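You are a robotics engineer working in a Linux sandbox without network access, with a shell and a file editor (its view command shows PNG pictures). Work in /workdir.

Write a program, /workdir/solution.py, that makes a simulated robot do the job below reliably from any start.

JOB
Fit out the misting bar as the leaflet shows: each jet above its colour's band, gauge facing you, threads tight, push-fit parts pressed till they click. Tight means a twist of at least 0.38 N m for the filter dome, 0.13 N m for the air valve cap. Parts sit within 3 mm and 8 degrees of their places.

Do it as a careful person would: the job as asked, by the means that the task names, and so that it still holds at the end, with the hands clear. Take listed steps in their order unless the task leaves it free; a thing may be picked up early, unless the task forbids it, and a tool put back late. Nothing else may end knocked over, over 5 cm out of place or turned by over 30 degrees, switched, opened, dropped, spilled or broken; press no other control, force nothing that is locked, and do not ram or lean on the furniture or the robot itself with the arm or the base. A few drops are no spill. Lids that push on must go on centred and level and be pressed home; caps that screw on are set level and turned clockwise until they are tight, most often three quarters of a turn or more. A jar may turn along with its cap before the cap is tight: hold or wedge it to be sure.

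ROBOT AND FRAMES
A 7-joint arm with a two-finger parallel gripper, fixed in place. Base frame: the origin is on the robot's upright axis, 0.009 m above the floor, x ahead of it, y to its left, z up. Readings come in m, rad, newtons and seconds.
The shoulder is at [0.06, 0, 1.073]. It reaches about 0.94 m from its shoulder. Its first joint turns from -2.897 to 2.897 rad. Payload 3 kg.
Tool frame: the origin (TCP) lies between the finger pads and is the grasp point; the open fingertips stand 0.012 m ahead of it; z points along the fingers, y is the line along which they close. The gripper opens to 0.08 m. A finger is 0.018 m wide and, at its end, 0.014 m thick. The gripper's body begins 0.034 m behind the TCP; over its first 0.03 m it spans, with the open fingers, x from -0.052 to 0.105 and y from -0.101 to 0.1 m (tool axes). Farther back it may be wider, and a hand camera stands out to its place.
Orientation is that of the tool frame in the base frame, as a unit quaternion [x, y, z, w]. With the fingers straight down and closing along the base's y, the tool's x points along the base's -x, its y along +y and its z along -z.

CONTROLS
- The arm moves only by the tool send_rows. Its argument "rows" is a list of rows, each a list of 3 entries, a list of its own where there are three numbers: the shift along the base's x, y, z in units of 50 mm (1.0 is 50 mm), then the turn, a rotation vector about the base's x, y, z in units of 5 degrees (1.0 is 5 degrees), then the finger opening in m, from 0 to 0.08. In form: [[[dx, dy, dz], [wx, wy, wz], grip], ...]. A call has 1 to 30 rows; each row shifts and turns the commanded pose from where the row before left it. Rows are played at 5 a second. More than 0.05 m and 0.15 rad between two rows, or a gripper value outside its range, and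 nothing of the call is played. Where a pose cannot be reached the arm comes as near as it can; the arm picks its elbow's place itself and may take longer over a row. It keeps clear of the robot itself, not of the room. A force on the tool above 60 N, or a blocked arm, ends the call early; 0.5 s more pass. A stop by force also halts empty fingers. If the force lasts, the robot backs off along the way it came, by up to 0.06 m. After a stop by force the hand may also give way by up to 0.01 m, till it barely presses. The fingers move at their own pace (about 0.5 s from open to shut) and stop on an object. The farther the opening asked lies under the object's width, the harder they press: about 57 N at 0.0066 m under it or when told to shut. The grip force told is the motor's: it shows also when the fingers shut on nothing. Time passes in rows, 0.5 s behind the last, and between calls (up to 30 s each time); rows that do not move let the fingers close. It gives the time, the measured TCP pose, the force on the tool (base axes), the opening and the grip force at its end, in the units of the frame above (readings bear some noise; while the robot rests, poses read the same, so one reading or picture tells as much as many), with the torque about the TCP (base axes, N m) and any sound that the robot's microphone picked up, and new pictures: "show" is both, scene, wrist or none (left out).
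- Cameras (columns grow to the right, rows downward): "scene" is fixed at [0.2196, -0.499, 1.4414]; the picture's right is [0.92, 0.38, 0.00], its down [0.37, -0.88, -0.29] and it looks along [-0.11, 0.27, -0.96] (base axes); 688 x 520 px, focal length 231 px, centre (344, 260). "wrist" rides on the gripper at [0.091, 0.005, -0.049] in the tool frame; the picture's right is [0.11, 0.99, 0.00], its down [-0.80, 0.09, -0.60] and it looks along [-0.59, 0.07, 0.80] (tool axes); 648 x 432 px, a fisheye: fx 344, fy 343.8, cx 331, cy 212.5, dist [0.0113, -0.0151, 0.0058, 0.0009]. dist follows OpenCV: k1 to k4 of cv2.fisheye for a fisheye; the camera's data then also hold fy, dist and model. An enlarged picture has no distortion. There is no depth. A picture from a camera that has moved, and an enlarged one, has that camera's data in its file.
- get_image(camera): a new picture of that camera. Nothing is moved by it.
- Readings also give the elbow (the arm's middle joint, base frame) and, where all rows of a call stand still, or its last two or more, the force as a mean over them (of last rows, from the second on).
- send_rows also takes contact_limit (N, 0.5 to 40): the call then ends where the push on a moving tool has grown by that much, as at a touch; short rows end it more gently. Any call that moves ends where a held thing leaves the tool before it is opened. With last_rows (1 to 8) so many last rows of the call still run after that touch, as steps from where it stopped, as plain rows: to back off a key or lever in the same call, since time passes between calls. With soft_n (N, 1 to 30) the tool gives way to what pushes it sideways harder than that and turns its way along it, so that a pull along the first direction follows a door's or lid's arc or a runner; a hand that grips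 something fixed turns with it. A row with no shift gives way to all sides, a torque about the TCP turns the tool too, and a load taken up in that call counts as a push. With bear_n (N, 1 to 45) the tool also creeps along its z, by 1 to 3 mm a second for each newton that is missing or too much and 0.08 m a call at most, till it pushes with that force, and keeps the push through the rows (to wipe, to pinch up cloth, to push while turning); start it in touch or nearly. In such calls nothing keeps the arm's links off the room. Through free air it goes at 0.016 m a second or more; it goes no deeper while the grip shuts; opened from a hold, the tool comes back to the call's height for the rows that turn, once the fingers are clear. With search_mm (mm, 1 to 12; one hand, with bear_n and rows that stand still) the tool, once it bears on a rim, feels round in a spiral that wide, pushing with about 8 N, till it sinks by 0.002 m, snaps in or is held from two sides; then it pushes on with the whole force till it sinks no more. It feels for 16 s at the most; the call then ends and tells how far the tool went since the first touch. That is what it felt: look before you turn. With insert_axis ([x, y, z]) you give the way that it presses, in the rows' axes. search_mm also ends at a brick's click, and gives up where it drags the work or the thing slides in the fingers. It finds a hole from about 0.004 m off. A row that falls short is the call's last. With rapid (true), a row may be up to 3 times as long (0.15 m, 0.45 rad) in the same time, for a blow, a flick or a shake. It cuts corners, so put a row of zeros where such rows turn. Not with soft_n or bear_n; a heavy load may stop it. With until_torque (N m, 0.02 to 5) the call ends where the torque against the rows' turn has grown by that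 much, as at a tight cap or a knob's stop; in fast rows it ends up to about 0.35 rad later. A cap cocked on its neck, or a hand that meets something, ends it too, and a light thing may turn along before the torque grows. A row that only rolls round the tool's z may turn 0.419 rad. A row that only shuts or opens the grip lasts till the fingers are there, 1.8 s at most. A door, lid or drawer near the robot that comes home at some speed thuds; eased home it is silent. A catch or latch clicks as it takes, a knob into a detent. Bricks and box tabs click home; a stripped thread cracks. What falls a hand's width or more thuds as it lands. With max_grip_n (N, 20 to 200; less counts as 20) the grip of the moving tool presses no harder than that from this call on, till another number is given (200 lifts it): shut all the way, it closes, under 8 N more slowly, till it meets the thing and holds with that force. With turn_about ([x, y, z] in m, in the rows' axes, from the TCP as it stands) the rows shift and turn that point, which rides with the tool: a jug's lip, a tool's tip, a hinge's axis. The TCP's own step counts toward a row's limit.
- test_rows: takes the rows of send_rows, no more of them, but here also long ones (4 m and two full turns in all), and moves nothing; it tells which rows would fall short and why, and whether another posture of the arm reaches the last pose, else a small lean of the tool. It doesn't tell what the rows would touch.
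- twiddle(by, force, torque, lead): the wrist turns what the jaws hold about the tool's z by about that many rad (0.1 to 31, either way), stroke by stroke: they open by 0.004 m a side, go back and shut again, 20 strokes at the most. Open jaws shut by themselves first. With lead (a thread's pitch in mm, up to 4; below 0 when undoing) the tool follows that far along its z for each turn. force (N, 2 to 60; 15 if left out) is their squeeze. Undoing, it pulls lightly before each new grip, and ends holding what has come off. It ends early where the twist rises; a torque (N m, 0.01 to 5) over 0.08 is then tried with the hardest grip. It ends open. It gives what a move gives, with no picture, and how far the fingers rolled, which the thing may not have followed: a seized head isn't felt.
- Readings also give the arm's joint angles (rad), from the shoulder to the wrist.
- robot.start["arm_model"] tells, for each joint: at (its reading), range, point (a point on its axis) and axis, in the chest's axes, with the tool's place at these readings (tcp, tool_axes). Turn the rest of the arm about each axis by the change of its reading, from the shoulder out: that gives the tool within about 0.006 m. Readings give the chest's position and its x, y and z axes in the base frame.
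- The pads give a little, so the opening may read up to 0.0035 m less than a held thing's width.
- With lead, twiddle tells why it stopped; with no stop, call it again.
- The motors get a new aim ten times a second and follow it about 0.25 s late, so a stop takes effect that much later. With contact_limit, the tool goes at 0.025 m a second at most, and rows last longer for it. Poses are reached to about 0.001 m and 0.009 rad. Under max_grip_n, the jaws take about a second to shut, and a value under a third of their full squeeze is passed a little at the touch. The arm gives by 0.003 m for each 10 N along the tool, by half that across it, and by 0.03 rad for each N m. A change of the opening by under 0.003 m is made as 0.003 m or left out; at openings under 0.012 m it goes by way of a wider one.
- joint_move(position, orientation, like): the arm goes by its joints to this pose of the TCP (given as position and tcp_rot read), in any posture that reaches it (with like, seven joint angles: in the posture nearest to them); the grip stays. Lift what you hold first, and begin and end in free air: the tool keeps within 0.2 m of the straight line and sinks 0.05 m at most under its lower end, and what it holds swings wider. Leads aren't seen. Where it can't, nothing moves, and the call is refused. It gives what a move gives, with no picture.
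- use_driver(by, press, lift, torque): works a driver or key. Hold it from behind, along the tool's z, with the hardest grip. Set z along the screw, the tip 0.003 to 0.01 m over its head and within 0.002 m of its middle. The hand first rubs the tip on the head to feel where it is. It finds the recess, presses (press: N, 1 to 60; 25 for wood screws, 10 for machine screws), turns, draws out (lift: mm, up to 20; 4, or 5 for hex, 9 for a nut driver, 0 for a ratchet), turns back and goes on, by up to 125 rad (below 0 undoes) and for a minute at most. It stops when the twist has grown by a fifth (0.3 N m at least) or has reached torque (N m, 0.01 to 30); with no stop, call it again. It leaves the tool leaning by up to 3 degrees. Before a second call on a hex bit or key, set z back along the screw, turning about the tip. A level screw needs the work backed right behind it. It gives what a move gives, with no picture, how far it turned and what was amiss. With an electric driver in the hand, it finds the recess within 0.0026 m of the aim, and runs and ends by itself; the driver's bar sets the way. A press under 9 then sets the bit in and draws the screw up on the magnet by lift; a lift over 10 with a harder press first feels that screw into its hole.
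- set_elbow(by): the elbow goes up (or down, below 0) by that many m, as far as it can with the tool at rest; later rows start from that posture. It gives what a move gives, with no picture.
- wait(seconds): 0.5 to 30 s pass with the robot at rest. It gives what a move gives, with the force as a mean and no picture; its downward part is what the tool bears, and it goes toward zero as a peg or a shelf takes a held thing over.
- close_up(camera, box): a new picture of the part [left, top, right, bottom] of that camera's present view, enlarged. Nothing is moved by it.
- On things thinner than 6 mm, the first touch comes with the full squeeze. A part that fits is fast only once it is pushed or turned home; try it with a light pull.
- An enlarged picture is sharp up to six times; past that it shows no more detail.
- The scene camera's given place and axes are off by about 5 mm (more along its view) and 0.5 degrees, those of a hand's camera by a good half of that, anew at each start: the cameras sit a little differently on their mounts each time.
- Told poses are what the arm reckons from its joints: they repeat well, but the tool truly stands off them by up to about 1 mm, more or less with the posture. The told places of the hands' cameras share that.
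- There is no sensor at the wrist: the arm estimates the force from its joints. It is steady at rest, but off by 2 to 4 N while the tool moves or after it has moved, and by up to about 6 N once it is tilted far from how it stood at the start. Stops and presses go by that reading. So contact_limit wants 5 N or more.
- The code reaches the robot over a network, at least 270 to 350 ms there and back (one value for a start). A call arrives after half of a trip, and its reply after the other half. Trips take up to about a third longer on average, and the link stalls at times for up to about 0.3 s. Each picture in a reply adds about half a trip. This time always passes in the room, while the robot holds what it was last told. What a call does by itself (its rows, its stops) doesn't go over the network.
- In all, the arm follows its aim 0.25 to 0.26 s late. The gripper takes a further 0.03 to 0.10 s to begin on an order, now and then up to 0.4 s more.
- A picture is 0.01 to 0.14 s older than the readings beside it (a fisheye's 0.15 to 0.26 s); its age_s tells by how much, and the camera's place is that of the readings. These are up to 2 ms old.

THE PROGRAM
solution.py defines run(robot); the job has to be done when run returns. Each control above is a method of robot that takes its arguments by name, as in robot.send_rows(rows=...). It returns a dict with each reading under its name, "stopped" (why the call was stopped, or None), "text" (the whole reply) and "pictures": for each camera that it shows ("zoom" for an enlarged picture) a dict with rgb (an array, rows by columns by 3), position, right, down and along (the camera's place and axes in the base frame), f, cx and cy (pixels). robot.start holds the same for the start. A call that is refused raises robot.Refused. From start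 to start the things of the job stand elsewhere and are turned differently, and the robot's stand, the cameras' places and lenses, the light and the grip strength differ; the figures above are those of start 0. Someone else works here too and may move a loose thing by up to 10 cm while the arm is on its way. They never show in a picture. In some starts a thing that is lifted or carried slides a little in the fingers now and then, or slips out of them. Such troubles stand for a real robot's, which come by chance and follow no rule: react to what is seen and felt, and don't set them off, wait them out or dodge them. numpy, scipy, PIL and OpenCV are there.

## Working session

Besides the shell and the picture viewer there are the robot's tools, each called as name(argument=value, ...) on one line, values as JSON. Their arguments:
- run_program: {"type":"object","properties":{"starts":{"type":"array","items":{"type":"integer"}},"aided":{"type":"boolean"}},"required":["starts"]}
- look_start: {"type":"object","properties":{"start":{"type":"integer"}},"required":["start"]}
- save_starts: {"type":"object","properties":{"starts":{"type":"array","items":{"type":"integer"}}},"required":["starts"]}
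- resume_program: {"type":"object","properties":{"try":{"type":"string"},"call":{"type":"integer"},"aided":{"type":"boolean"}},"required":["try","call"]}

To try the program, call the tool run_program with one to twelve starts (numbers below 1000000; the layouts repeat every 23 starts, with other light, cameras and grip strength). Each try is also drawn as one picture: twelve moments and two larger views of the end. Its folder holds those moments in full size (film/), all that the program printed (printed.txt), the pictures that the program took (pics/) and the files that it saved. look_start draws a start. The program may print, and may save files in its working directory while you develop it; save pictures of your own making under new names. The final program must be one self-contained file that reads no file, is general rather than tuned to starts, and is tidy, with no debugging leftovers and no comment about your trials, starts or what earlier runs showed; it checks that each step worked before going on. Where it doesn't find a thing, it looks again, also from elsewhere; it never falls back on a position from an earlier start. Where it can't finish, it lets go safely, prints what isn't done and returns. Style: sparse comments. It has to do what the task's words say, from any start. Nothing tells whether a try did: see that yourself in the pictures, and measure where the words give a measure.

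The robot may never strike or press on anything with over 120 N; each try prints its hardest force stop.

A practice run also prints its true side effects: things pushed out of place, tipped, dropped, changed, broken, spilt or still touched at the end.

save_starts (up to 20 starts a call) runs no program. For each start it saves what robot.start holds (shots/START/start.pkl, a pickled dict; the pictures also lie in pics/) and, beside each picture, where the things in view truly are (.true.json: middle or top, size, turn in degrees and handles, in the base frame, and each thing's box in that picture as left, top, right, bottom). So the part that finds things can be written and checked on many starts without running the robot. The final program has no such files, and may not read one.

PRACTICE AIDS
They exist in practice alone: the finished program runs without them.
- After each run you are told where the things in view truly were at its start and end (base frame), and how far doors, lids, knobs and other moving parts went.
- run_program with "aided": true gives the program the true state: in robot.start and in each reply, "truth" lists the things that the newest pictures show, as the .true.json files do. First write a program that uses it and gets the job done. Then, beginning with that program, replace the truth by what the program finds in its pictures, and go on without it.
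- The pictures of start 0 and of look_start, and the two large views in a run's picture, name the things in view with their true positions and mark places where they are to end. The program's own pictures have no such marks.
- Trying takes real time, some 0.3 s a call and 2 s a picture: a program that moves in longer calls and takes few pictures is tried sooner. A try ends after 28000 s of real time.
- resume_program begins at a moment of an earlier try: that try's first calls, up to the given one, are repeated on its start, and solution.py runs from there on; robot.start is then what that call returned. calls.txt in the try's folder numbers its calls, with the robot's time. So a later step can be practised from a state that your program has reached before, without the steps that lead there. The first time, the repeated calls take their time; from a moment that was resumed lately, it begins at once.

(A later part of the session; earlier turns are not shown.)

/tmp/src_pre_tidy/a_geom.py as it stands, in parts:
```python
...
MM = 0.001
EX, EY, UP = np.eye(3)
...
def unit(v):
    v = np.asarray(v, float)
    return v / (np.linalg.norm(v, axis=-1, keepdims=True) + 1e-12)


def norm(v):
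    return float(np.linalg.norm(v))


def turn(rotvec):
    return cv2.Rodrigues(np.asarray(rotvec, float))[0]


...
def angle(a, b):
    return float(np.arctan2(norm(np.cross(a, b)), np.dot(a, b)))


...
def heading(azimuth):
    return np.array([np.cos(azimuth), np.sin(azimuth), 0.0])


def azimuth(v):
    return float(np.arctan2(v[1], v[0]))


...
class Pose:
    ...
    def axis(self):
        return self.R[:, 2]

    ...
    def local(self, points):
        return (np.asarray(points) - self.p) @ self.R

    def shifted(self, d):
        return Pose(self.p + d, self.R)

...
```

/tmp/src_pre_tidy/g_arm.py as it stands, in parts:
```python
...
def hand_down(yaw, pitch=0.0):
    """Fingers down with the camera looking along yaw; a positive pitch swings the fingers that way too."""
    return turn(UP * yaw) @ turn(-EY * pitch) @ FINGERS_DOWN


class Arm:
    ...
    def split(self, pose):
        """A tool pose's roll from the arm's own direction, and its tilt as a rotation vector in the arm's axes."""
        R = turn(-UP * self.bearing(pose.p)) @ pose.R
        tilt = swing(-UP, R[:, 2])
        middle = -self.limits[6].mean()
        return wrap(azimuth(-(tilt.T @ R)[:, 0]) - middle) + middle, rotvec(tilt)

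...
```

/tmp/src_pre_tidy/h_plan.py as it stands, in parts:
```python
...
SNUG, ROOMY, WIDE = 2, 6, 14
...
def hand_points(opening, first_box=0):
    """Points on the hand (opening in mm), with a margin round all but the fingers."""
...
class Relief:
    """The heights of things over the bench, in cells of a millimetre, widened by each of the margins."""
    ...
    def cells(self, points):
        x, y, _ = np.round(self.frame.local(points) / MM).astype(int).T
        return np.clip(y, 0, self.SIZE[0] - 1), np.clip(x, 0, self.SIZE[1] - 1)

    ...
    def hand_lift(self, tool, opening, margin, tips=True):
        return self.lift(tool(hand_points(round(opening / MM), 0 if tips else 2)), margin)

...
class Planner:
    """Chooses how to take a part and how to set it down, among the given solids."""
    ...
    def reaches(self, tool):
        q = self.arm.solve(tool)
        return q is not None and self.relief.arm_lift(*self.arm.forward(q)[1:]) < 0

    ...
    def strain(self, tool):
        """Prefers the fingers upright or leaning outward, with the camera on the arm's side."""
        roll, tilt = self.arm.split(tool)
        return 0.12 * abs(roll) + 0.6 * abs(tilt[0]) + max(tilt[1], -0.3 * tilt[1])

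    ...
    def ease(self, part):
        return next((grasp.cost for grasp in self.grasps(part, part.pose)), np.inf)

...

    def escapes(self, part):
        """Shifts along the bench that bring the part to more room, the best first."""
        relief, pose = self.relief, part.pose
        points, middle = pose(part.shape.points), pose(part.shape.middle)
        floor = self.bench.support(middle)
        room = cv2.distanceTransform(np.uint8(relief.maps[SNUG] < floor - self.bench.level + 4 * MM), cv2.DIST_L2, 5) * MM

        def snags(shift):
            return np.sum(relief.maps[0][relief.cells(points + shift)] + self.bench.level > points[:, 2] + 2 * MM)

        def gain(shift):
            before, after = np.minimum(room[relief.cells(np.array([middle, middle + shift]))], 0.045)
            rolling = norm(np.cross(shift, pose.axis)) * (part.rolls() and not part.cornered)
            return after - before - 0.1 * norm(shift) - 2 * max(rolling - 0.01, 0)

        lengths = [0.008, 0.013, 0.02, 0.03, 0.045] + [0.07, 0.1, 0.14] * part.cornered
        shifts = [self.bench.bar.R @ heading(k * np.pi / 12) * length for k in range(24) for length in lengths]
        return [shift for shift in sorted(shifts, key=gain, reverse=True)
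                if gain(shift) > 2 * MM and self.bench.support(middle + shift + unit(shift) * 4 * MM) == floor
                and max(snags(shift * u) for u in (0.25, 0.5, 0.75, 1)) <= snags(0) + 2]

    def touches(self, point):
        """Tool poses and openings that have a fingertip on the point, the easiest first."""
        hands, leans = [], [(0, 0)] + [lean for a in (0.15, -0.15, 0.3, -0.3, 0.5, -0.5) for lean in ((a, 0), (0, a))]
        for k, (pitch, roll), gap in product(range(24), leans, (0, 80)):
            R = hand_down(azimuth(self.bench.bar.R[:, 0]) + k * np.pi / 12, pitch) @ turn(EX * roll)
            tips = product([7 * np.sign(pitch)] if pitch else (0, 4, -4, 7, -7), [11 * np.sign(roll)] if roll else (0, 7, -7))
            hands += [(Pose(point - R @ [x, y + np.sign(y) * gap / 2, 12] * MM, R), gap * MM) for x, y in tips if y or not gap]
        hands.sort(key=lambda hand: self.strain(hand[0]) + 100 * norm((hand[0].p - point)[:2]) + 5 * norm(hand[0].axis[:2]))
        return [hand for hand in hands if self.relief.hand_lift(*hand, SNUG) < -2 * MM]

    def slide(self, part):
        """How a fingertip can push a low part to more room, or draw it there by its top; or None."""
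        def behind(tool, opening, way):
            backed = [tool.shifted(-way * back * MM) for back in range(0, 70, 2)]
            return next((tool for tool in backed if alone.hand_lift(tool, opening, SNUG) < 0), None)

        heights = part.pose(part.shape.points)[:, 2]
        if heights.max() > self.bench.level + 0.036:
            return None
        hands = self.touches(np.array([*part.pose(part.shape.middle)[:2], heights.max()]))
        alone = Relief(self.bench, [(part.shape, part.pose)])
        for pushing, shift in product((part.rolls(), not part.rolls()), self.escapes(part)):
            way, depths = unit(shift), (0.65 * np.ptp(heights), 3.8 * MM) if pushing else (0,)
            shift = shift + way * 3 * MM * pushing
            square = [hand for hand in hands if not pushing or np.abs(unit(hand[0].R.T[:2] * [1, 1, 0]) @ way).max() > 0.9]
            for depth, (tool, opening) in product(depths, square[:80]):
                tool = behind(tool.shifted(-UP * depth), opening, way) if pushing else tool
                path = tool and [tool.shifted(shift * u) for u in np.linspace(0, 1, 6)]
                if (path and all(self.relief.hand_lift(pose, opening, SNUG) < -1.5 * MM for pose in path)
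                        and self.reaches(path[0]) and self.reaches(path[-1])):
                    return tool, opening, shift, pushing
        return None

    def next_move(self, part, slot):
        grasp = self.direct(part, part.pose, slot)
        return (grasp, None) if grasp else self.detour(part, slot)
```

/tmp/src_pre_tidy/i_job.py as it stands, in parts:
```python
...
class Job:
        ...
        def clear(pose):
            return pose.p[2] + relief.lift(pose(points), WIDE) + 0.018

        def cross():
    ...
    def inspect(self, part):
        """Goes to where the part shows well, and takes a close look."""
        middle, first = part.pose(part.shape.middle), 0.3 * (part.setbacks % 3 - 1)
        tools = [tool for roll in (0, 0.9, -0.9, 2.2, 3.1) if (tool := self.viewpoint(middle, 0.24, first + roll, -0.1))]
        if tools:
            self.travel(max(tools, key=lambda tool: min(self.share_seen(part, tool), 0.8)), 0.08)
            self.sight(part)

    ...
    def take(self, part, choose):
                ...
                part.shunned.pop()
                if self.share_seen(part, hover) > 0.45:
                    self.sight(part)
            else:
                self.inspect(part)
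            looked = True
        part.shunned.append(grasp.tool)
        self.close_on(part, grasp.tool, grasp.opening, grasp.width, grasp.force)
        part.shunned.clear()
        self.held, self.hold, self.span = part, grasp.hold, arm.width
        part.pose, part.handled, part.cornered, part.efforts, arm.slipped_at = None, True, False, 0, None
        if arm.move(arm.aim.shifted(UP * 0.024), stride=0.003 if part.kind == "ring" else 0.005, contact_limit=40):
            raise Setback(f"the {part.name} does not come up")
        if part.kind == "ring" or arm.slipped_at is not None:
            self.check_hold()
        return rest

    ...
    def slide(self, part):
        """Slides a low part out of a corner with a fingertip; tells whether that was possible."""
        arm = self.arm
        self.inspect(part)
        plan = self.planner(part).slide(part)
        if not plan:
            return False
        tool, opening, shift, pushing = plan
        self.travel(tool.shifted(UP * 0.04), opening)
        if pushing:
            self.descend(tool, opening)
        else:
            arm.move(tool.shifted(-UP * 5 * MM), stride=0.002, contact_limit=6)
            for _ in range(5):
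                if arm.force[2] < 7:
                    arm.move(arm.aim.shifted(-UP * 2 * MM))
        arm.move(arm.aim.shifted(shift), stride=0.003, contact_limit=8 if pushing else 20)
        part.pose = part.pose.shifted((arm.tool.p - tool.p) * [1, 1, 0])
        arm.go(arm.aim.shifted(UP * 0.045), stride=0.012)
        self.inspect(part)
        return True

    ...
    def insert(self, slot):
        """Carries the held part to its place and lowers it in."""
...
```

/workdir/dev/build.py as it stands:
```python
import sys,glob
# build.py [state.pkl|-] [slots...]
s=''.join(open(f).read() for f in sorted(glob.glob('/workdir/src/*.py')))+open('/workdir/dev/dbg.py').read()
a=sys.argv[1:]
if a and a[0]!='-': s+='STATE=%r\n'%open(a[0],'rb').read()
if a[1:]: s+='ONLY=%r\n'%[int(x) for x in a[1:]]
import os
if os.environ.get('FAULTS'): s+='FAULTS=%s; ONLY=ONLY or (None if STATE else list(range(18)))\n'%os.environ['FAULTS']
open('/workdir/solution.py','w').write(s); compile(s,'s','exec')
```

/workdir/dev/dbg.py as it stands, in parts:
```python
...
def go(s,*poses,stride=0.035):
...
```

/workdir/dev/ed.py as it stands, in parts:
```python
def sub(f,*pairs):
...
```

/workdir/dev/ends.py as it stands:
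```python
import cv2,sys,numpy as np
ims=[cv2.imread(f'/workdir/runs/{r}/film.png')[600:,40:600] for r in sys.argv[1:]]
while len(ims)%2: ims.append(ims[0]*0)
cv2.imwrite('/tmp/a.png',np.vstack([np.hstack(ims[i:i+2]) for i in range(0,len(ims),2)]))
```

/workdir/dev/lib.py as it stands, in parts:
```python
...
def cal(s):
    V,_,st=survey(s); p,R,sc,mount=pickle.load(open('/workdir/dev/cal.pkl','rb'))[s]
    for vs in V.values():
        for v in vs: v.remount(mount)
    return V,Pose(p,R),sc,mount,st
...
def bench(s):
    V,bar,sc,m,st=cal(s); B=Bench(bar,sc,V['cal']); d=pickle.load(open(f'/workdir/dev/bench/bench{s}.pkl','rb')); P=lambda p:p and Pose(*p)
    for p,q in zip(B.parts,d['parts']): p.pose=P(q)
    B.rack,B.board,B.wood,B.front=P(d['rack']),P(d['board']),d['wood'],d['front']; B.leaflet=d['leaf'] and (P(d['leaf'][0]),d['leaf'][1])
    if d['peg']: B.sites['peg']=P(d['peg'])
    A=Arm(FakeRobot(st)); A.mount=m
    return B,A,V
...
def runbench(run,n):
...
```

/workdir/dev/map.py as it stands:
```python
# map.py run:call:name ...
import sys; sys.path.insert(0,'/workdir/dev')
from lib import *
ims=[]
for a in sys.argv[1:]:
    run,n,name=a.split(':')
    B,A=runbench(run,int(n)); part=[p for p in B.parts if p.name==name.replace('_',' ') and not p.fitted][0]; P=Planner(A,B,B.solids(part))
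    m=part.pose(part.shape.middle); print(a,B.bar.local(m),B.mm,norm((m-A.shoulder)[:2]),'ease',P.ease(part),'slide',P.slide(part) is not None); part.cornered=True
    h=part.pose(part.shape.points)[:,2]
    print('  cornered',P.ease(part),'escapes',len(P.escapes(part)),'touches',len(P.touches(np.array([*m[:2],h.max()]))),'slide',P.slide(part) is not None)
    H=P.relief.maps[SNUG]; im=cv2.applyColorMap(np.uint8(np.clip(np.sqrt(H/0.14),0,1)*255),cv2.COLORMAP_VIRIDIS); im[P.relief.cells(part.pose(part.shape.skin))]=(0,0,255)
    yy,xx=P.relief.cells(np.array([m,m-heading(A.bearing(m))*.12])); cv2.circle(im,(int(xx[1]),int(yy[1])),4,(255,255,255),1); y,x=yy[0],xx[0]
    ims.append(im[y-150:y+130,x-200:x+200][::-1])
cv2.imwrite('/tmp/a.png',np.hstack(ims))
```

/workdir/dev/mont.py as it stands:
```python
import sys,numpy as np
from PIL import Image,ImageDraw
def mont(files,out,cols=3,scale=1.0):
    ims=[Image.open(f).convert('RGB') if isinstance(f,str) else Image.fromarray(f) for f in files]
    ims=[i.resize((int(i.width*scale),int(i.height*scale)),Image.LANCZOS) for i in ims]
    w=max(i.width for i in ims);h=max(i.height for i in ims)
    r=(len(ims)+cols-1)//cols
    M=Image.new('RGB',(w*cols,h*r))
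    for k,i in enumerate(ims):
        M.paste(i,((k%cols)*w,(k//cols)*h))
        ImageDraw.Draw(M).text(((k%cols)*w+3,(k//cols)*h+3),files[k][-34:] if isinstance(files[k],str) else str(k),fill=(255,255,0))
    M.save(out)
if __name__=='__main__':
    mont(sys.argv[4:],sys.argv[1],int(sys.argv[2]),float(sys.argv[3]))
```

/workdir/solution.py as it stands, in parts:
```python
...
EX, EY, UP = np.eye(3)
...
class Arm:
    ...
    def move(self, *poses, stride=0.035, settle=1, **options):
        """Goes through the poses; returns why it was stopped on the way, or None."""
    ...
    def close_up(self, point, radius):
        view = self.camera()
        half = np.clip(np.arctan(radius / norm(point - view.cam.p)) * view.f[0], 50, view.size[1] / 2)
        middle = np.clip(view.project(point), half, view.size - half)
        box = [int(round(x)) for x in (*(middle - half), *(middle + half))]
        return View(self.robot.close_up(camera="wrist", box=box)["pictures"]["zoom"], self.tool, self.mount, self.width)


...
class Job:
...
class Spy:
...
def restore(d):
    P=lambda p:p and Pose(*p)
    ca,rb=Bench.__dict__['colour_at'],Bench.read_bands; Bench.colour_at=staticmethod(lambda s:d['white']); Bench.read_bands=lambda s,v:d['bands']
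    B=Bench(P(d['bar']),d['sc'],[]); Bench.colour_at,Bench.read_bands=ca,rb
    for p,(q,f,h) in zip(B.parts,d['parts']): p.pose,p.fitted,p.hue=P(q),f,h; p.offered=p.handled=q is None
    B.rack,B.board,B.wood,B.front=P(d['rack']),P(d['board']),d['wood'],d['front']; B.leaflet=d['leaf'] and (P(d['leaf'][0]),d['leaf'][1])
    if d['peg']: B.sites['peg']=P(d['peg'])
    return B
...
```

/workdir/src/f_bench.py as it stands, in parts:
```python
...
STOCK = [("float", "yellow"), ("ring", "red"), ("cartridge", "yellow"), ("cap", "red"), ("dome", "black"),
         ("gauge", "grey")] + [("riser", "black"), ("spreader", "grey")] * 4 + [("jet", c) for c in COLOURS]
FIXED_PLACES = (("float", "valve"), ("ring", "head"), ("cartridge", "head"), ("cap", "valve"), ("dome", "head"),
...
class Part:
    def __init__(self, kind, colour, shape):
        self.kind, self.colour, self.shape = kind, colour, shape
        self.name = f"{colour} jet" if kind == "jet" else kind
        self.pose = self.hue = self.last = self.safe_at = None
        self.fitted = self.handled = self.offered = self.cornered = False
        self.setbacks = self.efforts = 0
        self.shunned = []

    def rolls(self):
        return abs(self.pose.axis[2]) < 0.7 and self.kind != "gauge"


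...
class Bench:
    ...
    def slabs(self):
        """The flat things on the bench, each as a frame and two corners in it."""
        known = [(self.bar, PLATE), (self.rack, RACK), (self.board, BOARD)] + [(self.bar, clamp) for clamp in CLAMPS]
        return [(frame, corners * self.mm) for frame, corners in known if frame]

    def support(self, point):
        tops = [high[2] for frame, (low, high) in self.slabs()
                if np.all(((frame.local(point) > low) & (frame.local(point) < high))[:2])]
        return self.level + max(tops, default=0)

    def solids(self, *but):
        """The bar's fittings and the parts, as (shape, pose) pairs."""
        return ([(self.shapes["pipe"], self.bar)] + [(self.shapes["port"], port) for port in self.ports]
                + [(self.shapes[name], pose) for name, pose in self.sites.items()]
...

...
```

```bash
cd /workdir; cp -r src /tmp/src_064; cat dev/ed.py; cat > /tmp/e.py <<'E'
import sys; sys.path.insert(0,'/workdir/dev'); from ed import sub
sub('h_plan.py',
("""            rolling = norm(np.cross(shift, pose.axis)) * (part.rolls() and not part.cornered)
            return after - before - 0.1 * norm(shift) - 2 * max(rolling - 0.01, 0)

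        lengths = [0.008, 0.013, 0.02, 0.03, 0.045] + [0.07, 0.1, 0.14] * part.cornered
        shifts = [self.bench.bar.R @ heading(k * np.pi / 12) * length for k in range(24) for length in lengths]
""","""            rolling, sliding = norm(np.cross(shift, pose.axis)) * (part.rolls() and not part.cornered), abs(shift @ pose.axis)
            return after - before - 0.1 * norm(shift) - 2 * max(rolling - 0.01, 0) - min(rolling, sliding)

        lengths = [0.008, 0.013, 0.02, 0.03, 0.045] + [0.07, 0.1, 0.14, 0.19] * part.cornered
        sides = [azimuth(pose.axis if part.rolls() else self.bench.bar.R[:, 0]) + k * np.pi / 12 for k in range(24)]
        if part.cornered:
            edges = np.array([azimuth(frame.R[:, 0]) for frame, _ in self.bench.slabs()[:3]])
            sides += [edge + askew + k * np.pi / 2 for edge in edges for askew in (0, 0.025, -0.025) for k in range(4)]
        shifts = [heading(side) * length for side in sides for length in lengths]
"""),
("""    def touches(self, point):
        \"\"\"Tool poses and openings that have a fingertip on the point, the easiest first.\"\"\"
        hands, leans = [], [(0, 0)] + [lean for a in (0.15, -0.15, 0.3, -0.3, 0.5, -0.5) for lean in ((a, 0), (0, a))]
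        for k, (pitch, roll), gap in product(range(24), leans, (0, 80)):
            R = hand_down(azimuth(self.bench.bar.R[:, 0]) + k * np.pi / 12, pitch) @ turn(EX * roll)
""","""    def touches(self, part):
        \"\"\"Tool poses and openings that have a fingertip on the part's top, the easiest first.\"\"\"
        point, hands = part.top(), []
        angles = [0] + [side * a for a in [0.15, 0.3, 0.5] + [0.23, 0.37, 0.43, 0.6, 0.75] * part.cornered for side in (1, -1)]
        leans = [(pitch, roll) for pitch, roll in product(angles, angles) if min(abs(pitch), abs(roll)) <= 0.15 * part.cornered]
        for k, (pitch, roll), gap in product(range(24), leans, (0, 80)):
            R = hand_down(azimuth(part.pose.axis if part.rolls() else self.bench.bar.R[:, 0]) + k * np.pi / 12, pitch) @ turn(EX * roll)
"""),
("""        hands = self.touches(np.array([*part.pose(part.shape.middle)[:2], heights.max()]))
""","""        hands = self.touches(part)
"""))
sub('f_bench.py',
("""    def rolls(self):
""","""    def top(self):
        return np.array([*self.pose(self.shape.middle)[:2], self.pose(self.shape.points)[:, 2].max()])

    def rolls(self):
"""))
E
python /tmp/e.py; cat > dev/sl.py <<'E'
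# sl.py run:call:name | L:layout:name
import sys; sys.path.insert(0,'/workdir/dev')
from lib import *
for a in sys.argv[1:]:
    run,n,name=a.split(':')
    B,A=bench(int(n))[:2] if run=='L' else runbench(run,int(n))
    for part in [p for p in B.parts if p.name==name.replace('_',' ') and not p.fitted]:
        P=Planner(A,B,B.solids(part))
        if name=='spreader' and P.ease(part)<np.inf: continue
        for part.cornered in (False,True):
            t=time.time(); plan=P.slide(part); R=B.bar.R
            print(a,part.cornered,(B.bar.local(part.top())*1e3).round(),'az %.0f'%np.degrees(azimuth(part.pose.axis@R)),'%.0fs'%(time.time()-t),'esc',len(P.escapes(part)),'touch',len(P.touches(part)),plan and ((B.bar.local(plan[0].p)*1e3).round(),'x',(plan[0].R[:,0]@R).round(2),'z',(plan[0].axis@R).round(2),plan[1],(plan[2]@R*1e3).round(),'PUSH' if plan[3] else 'DRAG'),flush=True)
            if plan:
                part.cornered=False; part.pose=part.pose.shifted(plan[2]); print('    then',P.ease(part)); break
E
python dev/sl.py 064_start283:486:red_jet 064_start284:375:orange_jet L:7:red_jet L:13:blue_jet L:22:blue_jet L:22:red_jet L:2:spreader L:21:spreader
```

```text
def sub(f,*pairs):
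    f='/workdir/'+(f if '/' in f else 'src/'+f); s=open(f).read()
    for a,b in pairs:
        if isinstance(a,tuple):
            i=s.index(a[0]); j=s.index(a[1],i) if a[1] else len(s); s=s[:i]+b+s[j:]
        else:
            assert a in s,a; s=s.replace(a,b)
    open(f,'w').write(s)
064_start283:486:red_jet False [205. -53.  16.] az -1 1s esc 0 touch 11 None
064_start283:486:red_jet True [205. -53.  16.] az -1 2s esc 0 touch 85 None
064_start284:375:orange_jet False [191. -29.  26.] az 3 1s esc 4 touch 0 None
064_start284:375:orange_jet True [191. -29.  26.] az 3 2s esc 51 touch 0 None
L:7:red_jet False [189. -31.  24.] az -35 1s esc 8 touch 37 (array([188., -35.,  36.]), 'x', array([-0.08, -1.  ,  0.  ]), 'z', array([ 0.,  0., -1.]), 0.0, array([11., -7.,  0.]), 'DRAG')
    then 4.119663483188068
L:13:blue_jet False [ 99. -22.  24.] az 141 3s esc 16 touch 60 (array([100., -29.,  36.]), 'x', array([ 0.1, -1. ,  0. ]), 'z', array([ 0.,  0., -1.]), 0.0, array([ 15., -13.,   0.]), 'DRAG')
    then 2.1073688851223533
L:22:blue_jet False [ 73. -90.  17.] az 156 3s esc 19 touch 65 (array([133., -92.,  48.]), 'x', array([-0.15, -0.99,  0.  ]), 'z', array([ 0.47, -0.07, -0.88]), 0.08, array([-47.,   7.,   0.]), 'PUSH')
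    then 1.4019531510248384
L:22:red_jet False [116. -92.  18.] az 165 2s esc 9 touch 27 (array([116., -85.,  30.]), 'x', array([ 0., -1.,  0.]), 'z', array([ 0.,  0., -1.]), 0.0, array([2., 8., 0.]), 'DRAG')
    then inf
L:2:spreader False [369. -55.  17.] az 6 17s esc 37 touch 1006 None
L:2:spreader True [369. -55.  17.] az 6 49s esc 96 touch 3194 None
L:2:spreader False [-100.  -27.   26.] az 93 1s esc 23 touch 133 (array([-96., -33.,  38.]), 'x', array([ 0.5 , -0.87,  0.  ]), 'z', array([ 0.,  0., -1.]), 0.0, array([ -3., -13.,   0.]), 'DRAG')
    then 0.7698593104623297
L:21:spreader False [-205.   -2.   16.] az 86 1s esc 47 touch 302 (array([-205.,  -12.,   28.]), 'x', array([-0.71, -0.71,  0.  ]), 'z', array([ 0.,  0., -1.]), 0.0, array([-32., -32.,   0.]), 'DRAG')
    then 0.0861920940589401
```

```bash
cd /workdir; cat > /tmp/q.py <<'E'
import sys; sys.path.insert(0,'/workdir/dev')
from lib import *
B,A=runbench('064_start283',486); part=[p for p in B.parts if p.name=='red jet'][0]; P=Planner(A,B,B.solids(part)); relief=P.relief; pts=part.pose(part.shape.points); m=part.pose(part.shape.middle)
sn=lambda s:np.sum(relief.maps[0][relief.cells(pts+s)]+B.level>pts[:,2]+2*MM)
room=cv2.distanceTransform(np.uint8(relief.maps[SNUG]<4*MM),cv2.DIST_L2,5)
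print(len(pts),np.degrees(azimuth(B.rack.R[:,0]@B.bar.R)))
for a in (0,-.025,-.05):
    print(a,[(sn(s),int(room[relief.cells(np.array([m+s]))][0])) for s in (B.bar.R@heading(a)*l for l in np.arange(0,.24,.02))])
B,A=runbench('064_start284',375); part=[p for p in B.parts if p.name=='orange jet'][0]; P=Planner(A,B,B.solids(part)); relief=P.relief; point=part.top()
out=[]
for k,pitch,roll,gap in product(range(24),np.arange(-.8,.81,.1),(0,.15,-.15,.3,-.3),(0,80)):
    R=hand_down(azimuth(B.bar.R[:,0])+k*np.pi/12,pitch)@turn(EX*roll)
    for x,y in product([7*np.sign(pitch)],[11*np.sign(roll)] if roll else (7,-7)):
        T=Pose(point-R@[x,y+np.sign(y)*gap/2,12]*MM,R); H=hand_points(gap); W=T(H); d=relief.maps[SNUG][relief.cells(W)]+relief.frame.p[2]-W[:,2]
        out.append((round(d.max()*1e3,1),k*15,round(pitch,1),roll,gap,y,tuple((H[d.argmax()]*1e3).round()),tuple((B.bar.local(W[d.argmax()])*1e3).round())))
for o in sorted(out)[:12]: print(*[np.array(x) if isinstance(x,tuple) else x for x in o])
print([(y,round(float(relief.maps[SNUG][relief.cells(B.bar([[.191,y*MM,0]]))][0]*1e3))) for y in range(-26,-14)])
E
python /tmp/q.py
```

```text
242 -3.4184280651552834
0 [(np.int64(4), 7), (np.int64(0), 7), (np.int64(0), 7), (np.int64(0), 7), (np.int64(0), 7), (np.int64(0), 7), (np.int64(0), 12), (np.int64(0), 19), (np.int64(0), 27), (np.int64(0), 11), (np.int64(4), 6), (np.int64(0), 16)]
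-0.025 [(np.int64(4), 7), (np.int64(0), 7), (np.int64(0), 8), (np.int64(0), 9), (np.int64(0), 9), (np.int64(0), 10), (np.int64(0), 11), (np.int64(0), 16), (np.int64(0), 26), (np.int64(2), 8), (np.int64(29), 1), (np.int64(0), 13)]
-0.05 [(np.int64(4), 7), (np.int64(3), 7), (np.int64(2), 7), (np.int64(1), 8), (np.int64(0), 8), (np.int64(0), 8), (np.int64(0), 8), (np.int64(0), 14), (np.int64(0), 25), (np.int64(22), 6), (np.int64(62), 0), (np.int64(13), 11)]
-1.9 270 -0.8 0.15 80 11.0 [ 9. 54. 12.] [194. -18.  38.]
-1.9 300 -0.8 0.15 80 11.0 [ 9. 54. 12.] [188. -18.  38.]
-1.8 285 -0.8 -0.3 0 -11.0 [ 85.  23. -41.] [202.  -5. 134.]
-1.7 255 -0.8 0.3 80 11.0 [ 9. 54. 12.] [196. -18.  37.]
-0.2 300 -0.7 0.15 80 11.0 [ 6. 54. 12.] [188. -19.  35.]
0.5 255 -0.8 0 80 -7 [  9. -54.  12.] [188. -17.  38.]
0.5 285 -0.8 0 80 7 [ 9. 50. 12.] [191. -17.  38.]
0.8 255 -0.8 -0.15 80 -11.0 [  9. -54.  12.] [192. -17.  38.]
0.8 285 -0.8 0.15 80 11.0 [ 9. 54. 12.] [191. -17.  38.]
1.0 255 -0.8 -0.3 80 -11.0 [  9. -54.  12.] [192. -17.  37.]
1.0 270 -0.8 -0.3 0 -11.0 [  9. -14.  12.] [189. -17.  37.]
1.0 270 -0.8 -0.3 80 -11.0 [  9. -54.  12.] [189. -17.  37.]
[(-26, 9), (-25, 9), (-24, 9), (-23, 9), (-22, 9), (-21, 9), (-20, 9), (-19, 34), (-18, 36), (-17, 38), (-16, 40), (-15, 41)]
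```

```bash
cd /workdir; python dev/build.py runs/064_start283/s097.pkl; cat >> solution.py <<'E'
def run(robot):
    robot=Spy(robot); job=Job(robot); d=pickle.loads(STATE); job.bench=B=restore(d); job.arm.mount=d['mount']; arm=job.arm; arm.opening=0.0
    m=B.bar([.205,-.031,.016]); ims=[]
    def shot(): ims.append(cv2.resize(arm.close_up(m,0.03).rgb,(400,400)))
    shot()
    for dz in (1,1,1,2):
        arm.move(arm.aim.shifted(UP*dz*MM),stride=0.0005); shot()
    robot.wait(seconds=3); shot()
    cv2.imwrite('x.png',np.vstack([np.hstack(ims[:3]),np.hstack(ims[3:])])[...,::-1])
E
sed -n '45,53p' runs/064_start283/calls.txt | cut -c1-150
```

```text
45 118.0 s close_up
46 124.3 s send_rows
47 129.7 s send_rows
48 130.9 s send_rows
49 132.1 s send_rows
50 133.7 s send_rows
51 135.8 s send_rows
52 137.5 s send_rows
53 140.7 s send_rows
```

resume_program(try="064_start283", call=50)

```text
start 283: the program ran to its end; ended at 147 s after 12 calls; force stops 0; side effects: the hand isn't clear of mb riser; picture: runs/065_start283/film.png
truly, at the start (base frame, m): seal ring middle [-0.003, 0.679, 0.76], turned -57.0 degrees; valve float middle [0.233, 0.578, 0.751], turned -162.0 degrees; mesh cartridge middle [0.057, 0.758, 0.763], turned 35.0 degrees; filter dome middle [0.206, 0.485, 0.758], turned 119.0 degrees; air valve cap middle [0.514, 0.323, 0.745], turned 36.0 degrees; small pressure gauge middle [0.24, 0.661, 0.748], turned -33.0 degrees; mist riser middle [0.365, 0.556, 0.777], turned 63.0 degrees; mist riser middle [0.414, 0.523, 0.777], turned -44.0 degrees; mist riser middle [0.464, 0.489, 0.777], turned -176.0 degrees; mist riser middle [0.514, 0.456, 0.777], turned 96.0 degrees; blue jet middle [0.4, 0.368, 0.741], turned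 83.0 degrees; orange jet middle [0.439, 0.383, 0.741], turned 123.0 degrees; green jet middle [0.542, 0.51, 0.749], turned -102.0 degrees; red jet middle [0.444, 0.569, 0.749], turned 115.0 degrees; mist spreader middle [0.607, 0.426, 0.742], turned 85.0 degrees; mist spreader middle [0.292, 0.405, 0.742], turned -153.0 degrees
truly, at the end (base frame, m): seal ring middle [-0.003, 0.679, 0.76], turned -57.0 degrees; valve float middle [0.233, 0.578, 0.751], turned -162.0 degrees; mesh cartridge middle [0.057, 0.758, 0.763], turned 35.0 degrees; filter dome middle [0.206, 0.485, 0.758], turned 119.0 degrees; air valve cap middle [0.514, 0.323, 0.745], turned 36.0 degrees; small pressure gauge middle [0.24, 0.661, 0.748], turned -33.0 degrees; mist riser middle [0.365, 0.556, 0.777], turned 63.0 degrees; mist riser middle [0.414, 0.523, 0.777], turned -44.0 degrees; mist riser middle [0.464, 0.489, 0.777], turned -176.0 degrees; mist riser middle [0.514, 0.456, 0.777], turned 96.0 degrees; green jet middle [0.542, 0.51, 0.749], turned -102.0 degrees; red jet middle [0.458, 0.559, 0.749], turned -125.0 degrees; mist spreader middle [-0.002, 0.577, 0.742], turned 101.0 degrees; mist spreader middle [0.128, 0.509, 0.742], turned -47.0 degrees; misting parts block middle [0.421, 0.479, 0.741], turned -34.0 degrees; leaflet middle [0.544, 0.826, 0.867], turned -26.0 degrees
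```

View /workdir/runs/065_start283/x.png

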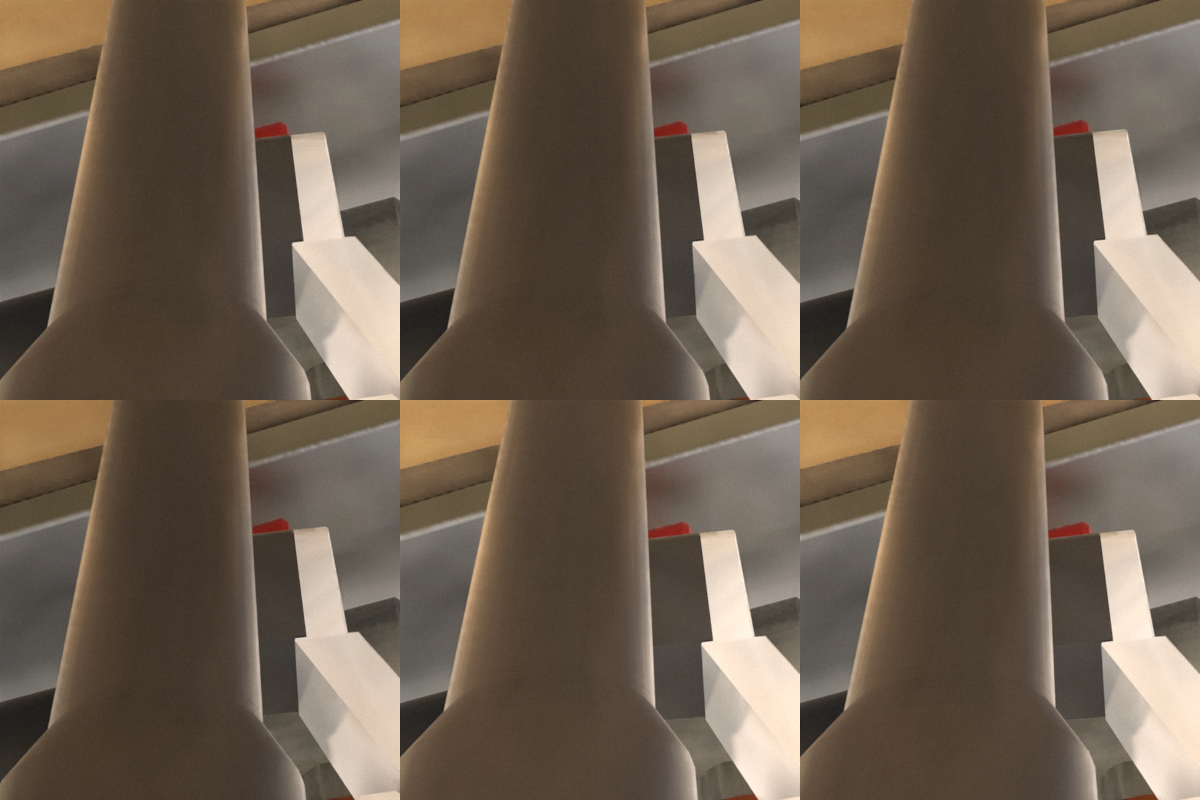

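```bash
cd /workdir; cat runs/065_start283/log.txt; sed -n '14,20p' runs/064_start283/log.txt
```

```text
  #3 send 3  t136 [197.  -42.4  36. ] F [2. 0. 7.] w0.0 g26.0   
  #5 send 3  t138 [196.7 -42.6  36.2] F [ 1. -0.  5.] w0.0 g25.8   
  #7 send 3  t140 [196.3 -43.1  36.1] F [ 1. -0.  4.] w0.0 g25.7   
  #9 send 5  t142 [195.4 -43.2  37.2] F [ 0. -0. -0.] w0.0 g25.9   
  #11 wait 0 {'seconds': 3} t146 [195.5 -43.1  37.3] F [ 0. -0. -0.] w0.0 g26.3   
  #32 send 14  t67 [421.4 -51.6 333.1] F [-1. -1.  2.] w80.0 g0.0   
  #34 send 15  t92 [202.3 -47.6 180.4] F [ 0. -1.  1.] w80.0 g0.0   
 sight#35 red jet 0.98 [175.8 -22.5  15.4] tilt 89.8 az -35 moved [ 0.6  0.1 -0.2]
  #36 send 12  t98 [122.3 -33.2  71.8] F [ 1. -1.  1.] w80.0 g0.0   
  #37 send 3  t99 [122.6 -33.5  60.5] F [ 0. -0.  2.] w80.0 g0.0   
  #38 send 9 {'contact_limit': 9} t102 [122.6 -33.3  31.9] F [ 1. -1.  3.] w80.0 g0.1   
  #39 send 9 {'contact_limit': 8} t104 [145.1 -39.6  31.9] F [-1. -2. -0.] w80.0 g0.0   
```

```bash
cd /workdir; cat > /tmp/e.py <<'E'
import sys; sys.path.insert(0,'/workdir/dev'); from ed import sub
sub('h_plan.py',
(("    def escapes(self, part):","    def next_move("),'''    def escapes(self, part):
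        """Shifts along the bench that bring the part to more room, and whether to push it there; the best first."""
        relief, pose = self.relief, part.pose
        points, middle = pose(part.shape.points), pose(part.shape.middle)
        floor = self.bench.support(middle)
        room = cv2.distanceTransform(np.uint8(relief.maps[SNUG] < floor - self.bench.level + 4 * MM), cv2.DIST_L2, 5) * MM

        def snags(shift):
            return np.sum(relief.maps[0][relief.cells(points + shift)] + self.bench.level > points[:, 2] + 2 * MM)

        def gain(shift):
            before, after = np.minimum(room[relief.cells(np.array([middle, middle + shift]))], 0.045)
            return after - before - (0.04 if part.cornered else 0.1) * norm(shift)

        def risk(shift, pushing):
            """A lying part is best pushed lengthwise or rolled a little; an upright one tips if it is pushed."""
            failures = sum(pushing == pushed and angle(shift, old) < 0.4 for old, pushed in part.vain_slides)
            if not part.rolls():
                return 0.01 * pushing + 0.008 * failures
            across, along = norm(np.cross(unit(shift), pose.axis)), abs(unit(shift) @ pose.axis)
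            return 0.02 * (across if pushing else along) + 2 * max(across * norm(shift) - 0.01, 0) + 0.008 * failures

        lengths = [0.008, 0.013, 0.02, 0.03, 0.045] + [0.07, 0.1, 0.13, 0.16, 0.19] * part.cornered
        sides = [azimuth(pose.axis if part.rolls() else self.bench.bar.R[:, 0]) + k * np.pi / 12 for k in range(24)]
        if part.cornered:
            edges = [azimuth(frame.R[:, 0]) for frame, _ in self.bench.slabs()[:3]]
            sides += [edge + askew + k * np.pi / 2 for edge in edges for askew in (0, 0.025, -0.025) for k in range(4)]
        shifts = [heading(side) * length for side in sides for length in lengths]
        shifts = [shift for shift in shifts
                  if gain(shift) > 2 * MM and self.bench.support(middle + shift + unit(shift) * 4 * MM) == floor
                  and max(snags(shift * u) for u in np.linspace(0, 1, 9)) <= snags(0) + 2]
        moves = [move for move in product(shifts, (True, False)) if part.cornered or risk(*move) < 0.016]
        return sorted(moves, key=lambda move: risk(*move) - gain(move[0]))

    def touches(self, part, margin):
        """Tool poses and openings that have a fingertip on the part's top, the easiest first."""
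        point, first, hands = part.top(), azimuth(part.pose.axis if part.rolls() else self.bench.bar.R[:, 0]), []
        angles = [0] + [side * a for a in [0.15, 0.3, 0.5] + [0.4, 0.6, 0.7, 0.8] * part.cornered for side in (1, -1)]
        leans = [lean for lean in product(angles, angles) if min(np.abs(lean)) <= 0.15 * part.cornered]
        for k, (pitch, roll), gap in product(range(24), leans, (0, 80)):
            R = hand_down(first + k * np.pi / 12, pitch) @ turn(EX * roll)
            tips = product([7 * np.sign(pitch)] if pitch else (0, 4, -4, 7, -7), [11 * np.sign(roll)] if roll else (0, 7, -7))
            hands += [(Pose(point - R @ [x, y + np.sign(y) * gap / 2, 12] * MM, R), gap * MM) for x, y in tips if y or not gap]
        hands = [hand for hand in hands if self.relief.hand_lift(*hand, margin) < -2 * MM]
        return sorted(hands, key=lambda hand: self.strain(hand[0]) + 100 * norm((hand[0].p - point)[:2]) + 5 * norm(hand[0].axis[:2]))

    def slide(self, part):
        """How a fingertip can push a low part to more room, or draw it there by its top; or None."""
        def behind(tool, opening, way):
            backed = [tool.shifted(-way * back * MM) for back in range(0, 70, 2)]
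            return next((tool for tool in backed if alone.hand_lift(tool, opening, SNUG) < 0), None)

        heights = part.pose(part.shape.points)[:, 2]
        if heights.max() > self.bench.level + 0.036:
            return None
        alone, escapes = Relief(self.bench, [(part.shape, part.pose)]), self.escapes(part)
        for margin in (SNUG, 0)[:1 + part.cornered]:
            hands = self.touches(part, margin)
            for shift, pushing in escapes:
                way, depths = unit(shift), (0.65 * np.ptp(heights), 3.8 * MM) if pushing else (0,)
                shift = shift + way * 3 * MM * pushing
                square = [hand for hand in hands if not pushing or np.abs(unit(hand[0].R.T[:2] * [1, 1, 0]) @ way).max() > 0.95]
                for depth, (tool, opening) in product(depths, square[:80]):
                    tool = behind(tool.shifted(-UP * depth), opening, way) if pushing else tool
                    path = tool and [tool.shifted(shift * u) for u in np.linspace(0, 1, 5 + int(norm(shift) / 0.02))]
                    if (path and all(self.relief.hand_lift(pose, opening, margin) < -1.5 * MM for pose in path)
                            and self.reaches(path[0]) and self.reaches(path[-1])):
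                        return tool, opening, shift, pushing
        return None

'''))
sub('f_bench.py',("        self.shunned = []\n","        self.shunned, self.vain_slides = [], []\n"))
sub('i_job.py',
("""        tool, opening, shift, pushing = plan
""","""        (tool, opening, shift, pushing), before = plan, part.top()
        part.vain_slides.append((shift, pushing))
"""),
("""        part.pose = part.pose.shifted((arm.tool.p - tool.p) * [1, 1, 0])
        arm.go(arm.aim.shifted(UP * 0.045), stride=0.012)
        self.inspect(part)
""","""        part.pose = part.pose.shifted((arm.tool.p - tool.p) * [1, 1, 0] * (0.5 if part.rolls() and not pushing else 1))
        arm.move(arm.aim.shifted(-unit(shift) * 2 * MM if pushing else UP * 7 * MM), stride=0.0005)  # a quick release sets it rolling
        arm.go(arm.aim.shifted(UP * 0.045), stride=0.012)
        self.inspect(part)
        if (part.top() - before) @ shift > 0.25 * shift @ shift:
            part.vain_slides.pop()
"""),
("        part.shunned.clear()\n","        part.shunned, part.vain_slides = [], []\n"))
sub('dev/sl.py',("'touch',len(P.touches(part))","'touch',len(P.touches(part,SNUG))"),("part.pose.shifted(plan[2])","part.pose.shifted(plan[2]*(.5 if part.rolls() and not plan[3] else 1))"))
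sub('dev/map.py',("len(P.touches(np.array([*m[:2],h.max()])))","len(P.touches(part,0))"))
sub('dev/t6.py',("part.pose.shifted(plan[2])","part.pose.shifted(plan[2]*(.5 if part.rolls() and not plan[3] else 1))"))
E
python /tmp/e.py; python dev/sl.py 064_start283:486:red_jet 064_start284:375:orange_jet L:7:red_jet L:13:blue_jet L:22:blue_jet L:22:red_jet L:21:spreader
```

```text
064_start283:486:red_jet False [205. -53.  16.] az -1 0s esc 0 touch 11 None
064_start283:486:red_jet True [205. -53.  16.] az -1 2s esc 10 touch 61 (array([231., -58.,  33.]), 'x', array([-0.02, -0.88, -0.48]), 'z', array([ 0.16,  0.47, -0.87]), 0.08, array([163.,  -0.,   0.]), 'PUSH')
    then 0.19400815938745056
064_start284:375:orange_jet False [191. -29.  26.] az 3 0s esc 26 touch 0 None
064_start284:375:orange_jet True [191. -29.  26.] az 3 1s esc 124 touch 1 (array([155., -63.,  45.]), 'x', array([-0.38,  0.59,  0.72]), 'z', array([-0.51,  0.51, -0.69]), 0.08, array([ 0., -8.,  0.]), 'DRAG')
    then inf
L:7:red_jet False [189. -31.  24.] az -35 1s esc 17 touch 37 (array([188., -35.,  36.]), 'x', array([-0.08, -1.  ,  0.  ]), 'z', array([ 0.,  0., -1.]), 0.0, array([-5., -7.,  0.]), 'DRAG')
    then 4.121986251230816
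L:13:blue_jet False [ 99. -22.  24.] az 141 1s esc 25 touch 60 (array([100., -29.,  36.]), 'x', array([ 0.1, -1. ,  0. ]), 'z', array([ 0.,  0., -1.]), 0.0, array([-5., -6.,  0.]), 'DRAG')
    then inf
L:22:blue_jet False [ 73. -90.  17.] az 156 1s esc 32 touch 65 (array([133., -92.,  48.]), 'x', array([-0.15, -0.99,  0.  ]), 'z', array([ 0.47, -0.07, -0.88]), 0.08, array([-47.,   7.,   0.]), 'PUSH')
    then 1.4019531510248384
L:22:red_jet False [116. -92.  18.] az 165 0s esc 27 touch 27 (array([116., -85.,  30.]), 'x', array([ 0., -1.,  0.]), 'z', array([ 0.,  0., -1.]), 0.0, array([2., 8., 0.]), 'DRAG')
    then inf
L:21:spreader False [-205.   -2.   16.] az 86 0s esc 94 touch 302 (array([-205.,  -12.,   28.]), 'x', array([-0.71, -0.71,  0.  ]), 'z', array([ 0.,  0., -1.]), 0.0, array([-32., -32.,   0.]), 'DRAG')
    then 0.0861920940589401
```

```bash
cd /workdir/dev; time python t6.py 7 13 22 2 21 15; cd ..; python dev/build.py runs/064_start283/s486.pkl 13
```

```text
13 30s @0spr:D0.6 DRAG@0blue jet[-5. -6.  0.] DRAG@0blue jet[-5. -6.  0.] @0jet:D4.8
7 59s DRAG@0red jet[-5. -7.  0.] @0jet:D4.1 jet:D1.6 jet:D2.3
22 74s PUSH@0blue jet[-47.   7.   0.] jet:D1.5 jet:D2.4 jet:D2.7
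2 45s DRAG@0spreader[ -3. -13.   0.] @0spr:D0.8 jet:D1.2 jet:D1.9
21 28s DRAG@0spreader[-32. -32.   0.] @0jet:D3.0 dom:D1.4 gau:D1.1 jet:3.0 jet:D1.1
15 44s @0cap:D1.6 @0spr:D0.5 jet:D3.0 jet:D1.6
real	2m29.807s
user	4m41.571s
sys	0m3.286s
```

resume_program(try="064_start283", call=486)

```text
start 283: the program ran to its end; ended at 1458 s after 46 calls; force stops 0; side effects: none; picture: runs/066_start283/film.png
truly, at the start (base frame, m): seal ring middle [-0.003, 0.679, 0.76], turned -57.0 degrees; valve float middle [0.233, 0.578, 0.751], turned -162.0 degrees; mesh cartridge middle [0.057, 0.758, 0.763], turned 35.0 degrees; filter dome middle [0.206, 0.485, 0.758], turned 119.0 degrees; air valve cap middle [0.514, 0.323, 0.745], turned 36.0 degrees; small pressure gauge middle [0.24, 0.661, 0.748], turned -33.0 degrees; mist riser middle [0.365, 0.556, 0.777], turned 63.0 degrees; mist riser middle [0.414, 0.523, 0.777], turned -44.0 degrees; mist riser middle [0.464, 0.489, 0.777], turned -176.0 degrees; mist riser middle [0.514, 0.456, 0.777], turned 96.0 degrees; blue jet middle [0.4, 0.368, 0.741], turned 83.0 degrees; orange jet middle [0.439, 0.383, 0.741], turned 123.0 degrees; green jet middle [0.542, 0.51, 0.749], turned -102.0 degrees; red jet middle [0.444, 0.569, 0.749], turned 115.0 degrees; mist spreader middle [0.607, 0.426, 0.742], turned 85.0 degrees; mist spreader middle [0.292, 0.405, 0.742], turned -153.0 degrees
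truly, at the end (base frame, m): seal ring middle [0.182, 0.762, 0.793], turned -85.0 degrees; filter dome middle [0.182, 0.762, 0.827], turned 116.0 degrees; air valve cap middle [0.521, 0.56, 0.813], turned -79.0 degrees; small pressure gauge middle [0.197, 0.52, 0.751], turned -52.0 degrees; mist riser middle [0.298, 0.693, 0.819], turned 86.0 degrees; mist riser middle [0.354, 0.66, 0.817], turned -30.0 degrees; mist riser middle [0.409, 0.626, 0.817], turned -157.0 degrees; mist riser middle [0.465, 0.593, 0.817], turned 115.0 degrees; green jet middle [0.542, 0.51, 0.749], turned -11.0 degrees; red jet middle [0.465, 0.593, 0.863], turned 71.0 degrees; mist spreader middle [-0.002, 0.577, 0.742], turned 101.0 degrees; mist spreader middle [0.128, 0.509, 0.742], turned -47.0 degrees; misting parts block middle [0.421, 0.479, 0.741], turned -34.0 degrees; leaflet middle [0.544, 0.826, 0.867], turned -26.0 degrees
there is no room to grip the red jet
the red jet is not where it was expected
```

```bash
cd /workdir; cat runs/066_start283/log.txt | cut -c1-140 | head -50; grep "FILLED\|FAILED" runs/064_start283/log.txt | tr '\n' ';'; python dev/ends.py 064_start283 066_start283
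```

```text
== #1 slot 13 red jet [189.4 -53.    7.7] tilt 90.3 az -1
  #2 send 8  t1321 [218.3 -70.6 173. ] F [ 0. -1.  1.] w79.6 g0.1   
 sight#3 red jet 0.79 [189.7 -54.6   8. ] tilt 90.3 az -3 moved [ 0.3 -1.6  0.3]
  #4 send 7  t1326 [218.2 -71.6 172.8] F [ 0. -1. -0.] w79.6 g0.0   
 sight#5 red jet 0.79 [189.7 -54.8   8.2] tilt 90.3 az -3 moved [ 0.  -0.2  0.2]
SETBACK advance there is no room to grip the red jet
  #6 send 2  t1328 [218.2 -71.6 172.8] F [ 1. -1. -0.] w79.6 g0.0   
  #7 send 2 {'max_grip_n': 200} t1330 [218.2 -71.6 172.8] F [ 0. -1. -0.] w79.6 g0.2   
  #8 send 8 {'contact_limit': 20} t1332 [218.  -71.5 205.2] F [ 0. -0. -1.] w79.6 g0.0   
== #8 slot 13 red jet [189.7 -54.8   8.2] tilt 90.3 az -3
  #9 send 9  t1347 [222.3 -67.3 173.1] F [-0. -1.  1.] w79.6 g0.0   
 sight#10 red jet 0.78 [189.6 -54.5   8.1] tilt 89.8 az -3 moved [-0.1  0.3 -0.1]
  #11 send 7  t1379 [222.3 -67.3 173.2] F [-0. -1.  1.] w79.6 g0.0   
 sight#12 red jet 0.79 [189.7 -54.5   8. ] tilt 89.8 az -3 moved [ 0.1  0.  -0.1]
  #13 send 10  t1386 [232.  -58.6  73.9] F [1. 1. 0.] w79.6 g0.1   
  #14 send 3  t1387 [231.9 -58.3  61.1] F [2. 1. 1.] w79.6 g0.1   
  #15 send 9 {'contact_limit': 9} t1390 [232.  -58.   33.9] F [2. 1. 2.] w79.6 g0.0   
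  #16 send 30 {'contact_limit': 8} t1396 [321.8 -63.3  33.5] F [0. 0. 0.] w79.6 g0.1   
  #17 send 26 {'contact_limit': 8} t1402 [397.2 -67.6  33.8] F [ 2.  1. -1.] w79.6 g0.0   
  #18 send 5  t1404 [395.8 -67.6  34. ] F [ 1.  1. -1.] w79.6 g0.1   
  #19 send 6  t1406 [395.  -67.7  78.1] F [ 2. -0. -1.] w79.6 g0.1   
  #20 send 12  t1410 [385.9 -80.7 173.5] F [ 1. -1.  0.] w79.6 g0.0   
SETBACK sight the red jet is not where it was expected
 sight#21 red jet 0.26 [367.4 -62.9  11.4] tilt 95.4 az 148 moved [12.1  1.2  3.4]
  #22 send 2  t1412 [385.9 -80.5 174.5] F [ 0. -1.  0.] w79.6 g0.0   
  #23 send 2 {'max_grip_n': 200} t1413 [385.9 -80.5 174.4] F [ 0. -1.  0.] w79.6 g0.1   
  #24 send 8 {'contact_limit': 20} t1415 [386.2 -80.7 206.1] F [ 1. -1. -1.] w79.6 g0.1   
== #24 slot 13 red jet None
  #25 send 9  t1418 [396.  -63.6 252.7] F [-0. -0.  1.] w79.6 g0.1   
  #27 send 20  t1427 [353.  -52.1  56.2] F [-0. -2.  1.] w44.8 g0.1   
 sight#28 red jet 0.97 [335.  -55.6   7.9] tilt 90.0 az 11 moved [ 0.3 -0.5  0.7]
  #29 send 3  t1429 [353.1 -51.9  43.7] F [ 1. -3.  1.] w32.8 g0.0   
  #30 send 9 {'contact_limit': 9} t1432 [353.2 -52.3  14.7] F [ 1. -2.  2.] w32.8 g0.0   
  #31 send 2 {'max_grip_n': 36} t1433 [353.2 -52.3  14.7] F [ 1. -2.  2.] w15.6 g35.3   
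  #32 send 6 {'contact_limit': 40} t1435 [353.3 -52.2  38.8] F [-0. -2. -1.] w15.6 g35.5   
  #33 send 30  t1442 [193.4  -8.1 148.3] F [2. 1. 0.] w15.6 g34.8   
  #34 send 2  t1443 [193.6  -8.1 148.3] F [2. 1. 0.] w15.6 g35.0   
 hold#35 red jet 0.99 d [ 0.25 -0.31 -0.06] rot [-0.03 -0.02  0.03] grip [-2.89 -0.31  6.76]
 mouth#36 [0.35 0.22 0.04] q [ 0.38  0.89  0.84  1.93  0.73 -0.55 -1.16]
  #37 send 3  t1446 [194.2  -5.9 146.1] F [ 2.  1. -0.] w15.6 g34.7   
  #38 send 6 {'contact_limit': 8} t1448 [194.5  -6.1 139.9] F [2. 1. 0.] w15.6 g34.9 TOUCH  
  #39 send 2  t1449 [194.8  -6.4 137.8] F [0. 1. 1.] w15.6 g34.9   
  #40 send 2  t1450 [194.7  -6.3 137.8] F [1. 1. 1.] w15.6 g34.3   
  #41 send 3 {'contact_limit': 10} t1451 [194.4  -6.5 134.4] F [ 2. -0.  4.] w15.6 g35.0   
 lowered#41: calls 4 tool-lowest [0.3 0.3 1.3] allowed 3.0 lean 50
  #42 send 4  t1453 [194.3  -6.8 133. ] F [ 2.  2. 11.] w15.6 g34.9  snap 
  #43 send 2  t1454 [194.3  -6.8 133.1] F [0. 1. 2.] w15.6 g35.1   
  #44 send 2 {'max_grip_n': 200} t1456 [194.3  -6.8 133. ] F [ 1. -1.  1.] w25.6 g0.1   
  #45 send 6  t1458 [194.   -6.5 178. ] F [ 2.  0. -2.] w25.6 g0.0   
 seat#46 red jet 0.97 [194.3  -0.  114.4] tilt 0.0 az -13 moved [ 0.2 -0.  -0.1]
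FILLED float;FILLED ring;FILLED cartridge;FILLED cap;FILLED dome;FILLED gauge;FILLED riser;FILLED riser;FILLED riser;FILLED riser;FILLED blue jet;FILLED orange jet;FILLED green jet;FAILED red jet;FILLED spreader;FILLED spreader;FILLED spreader;
```

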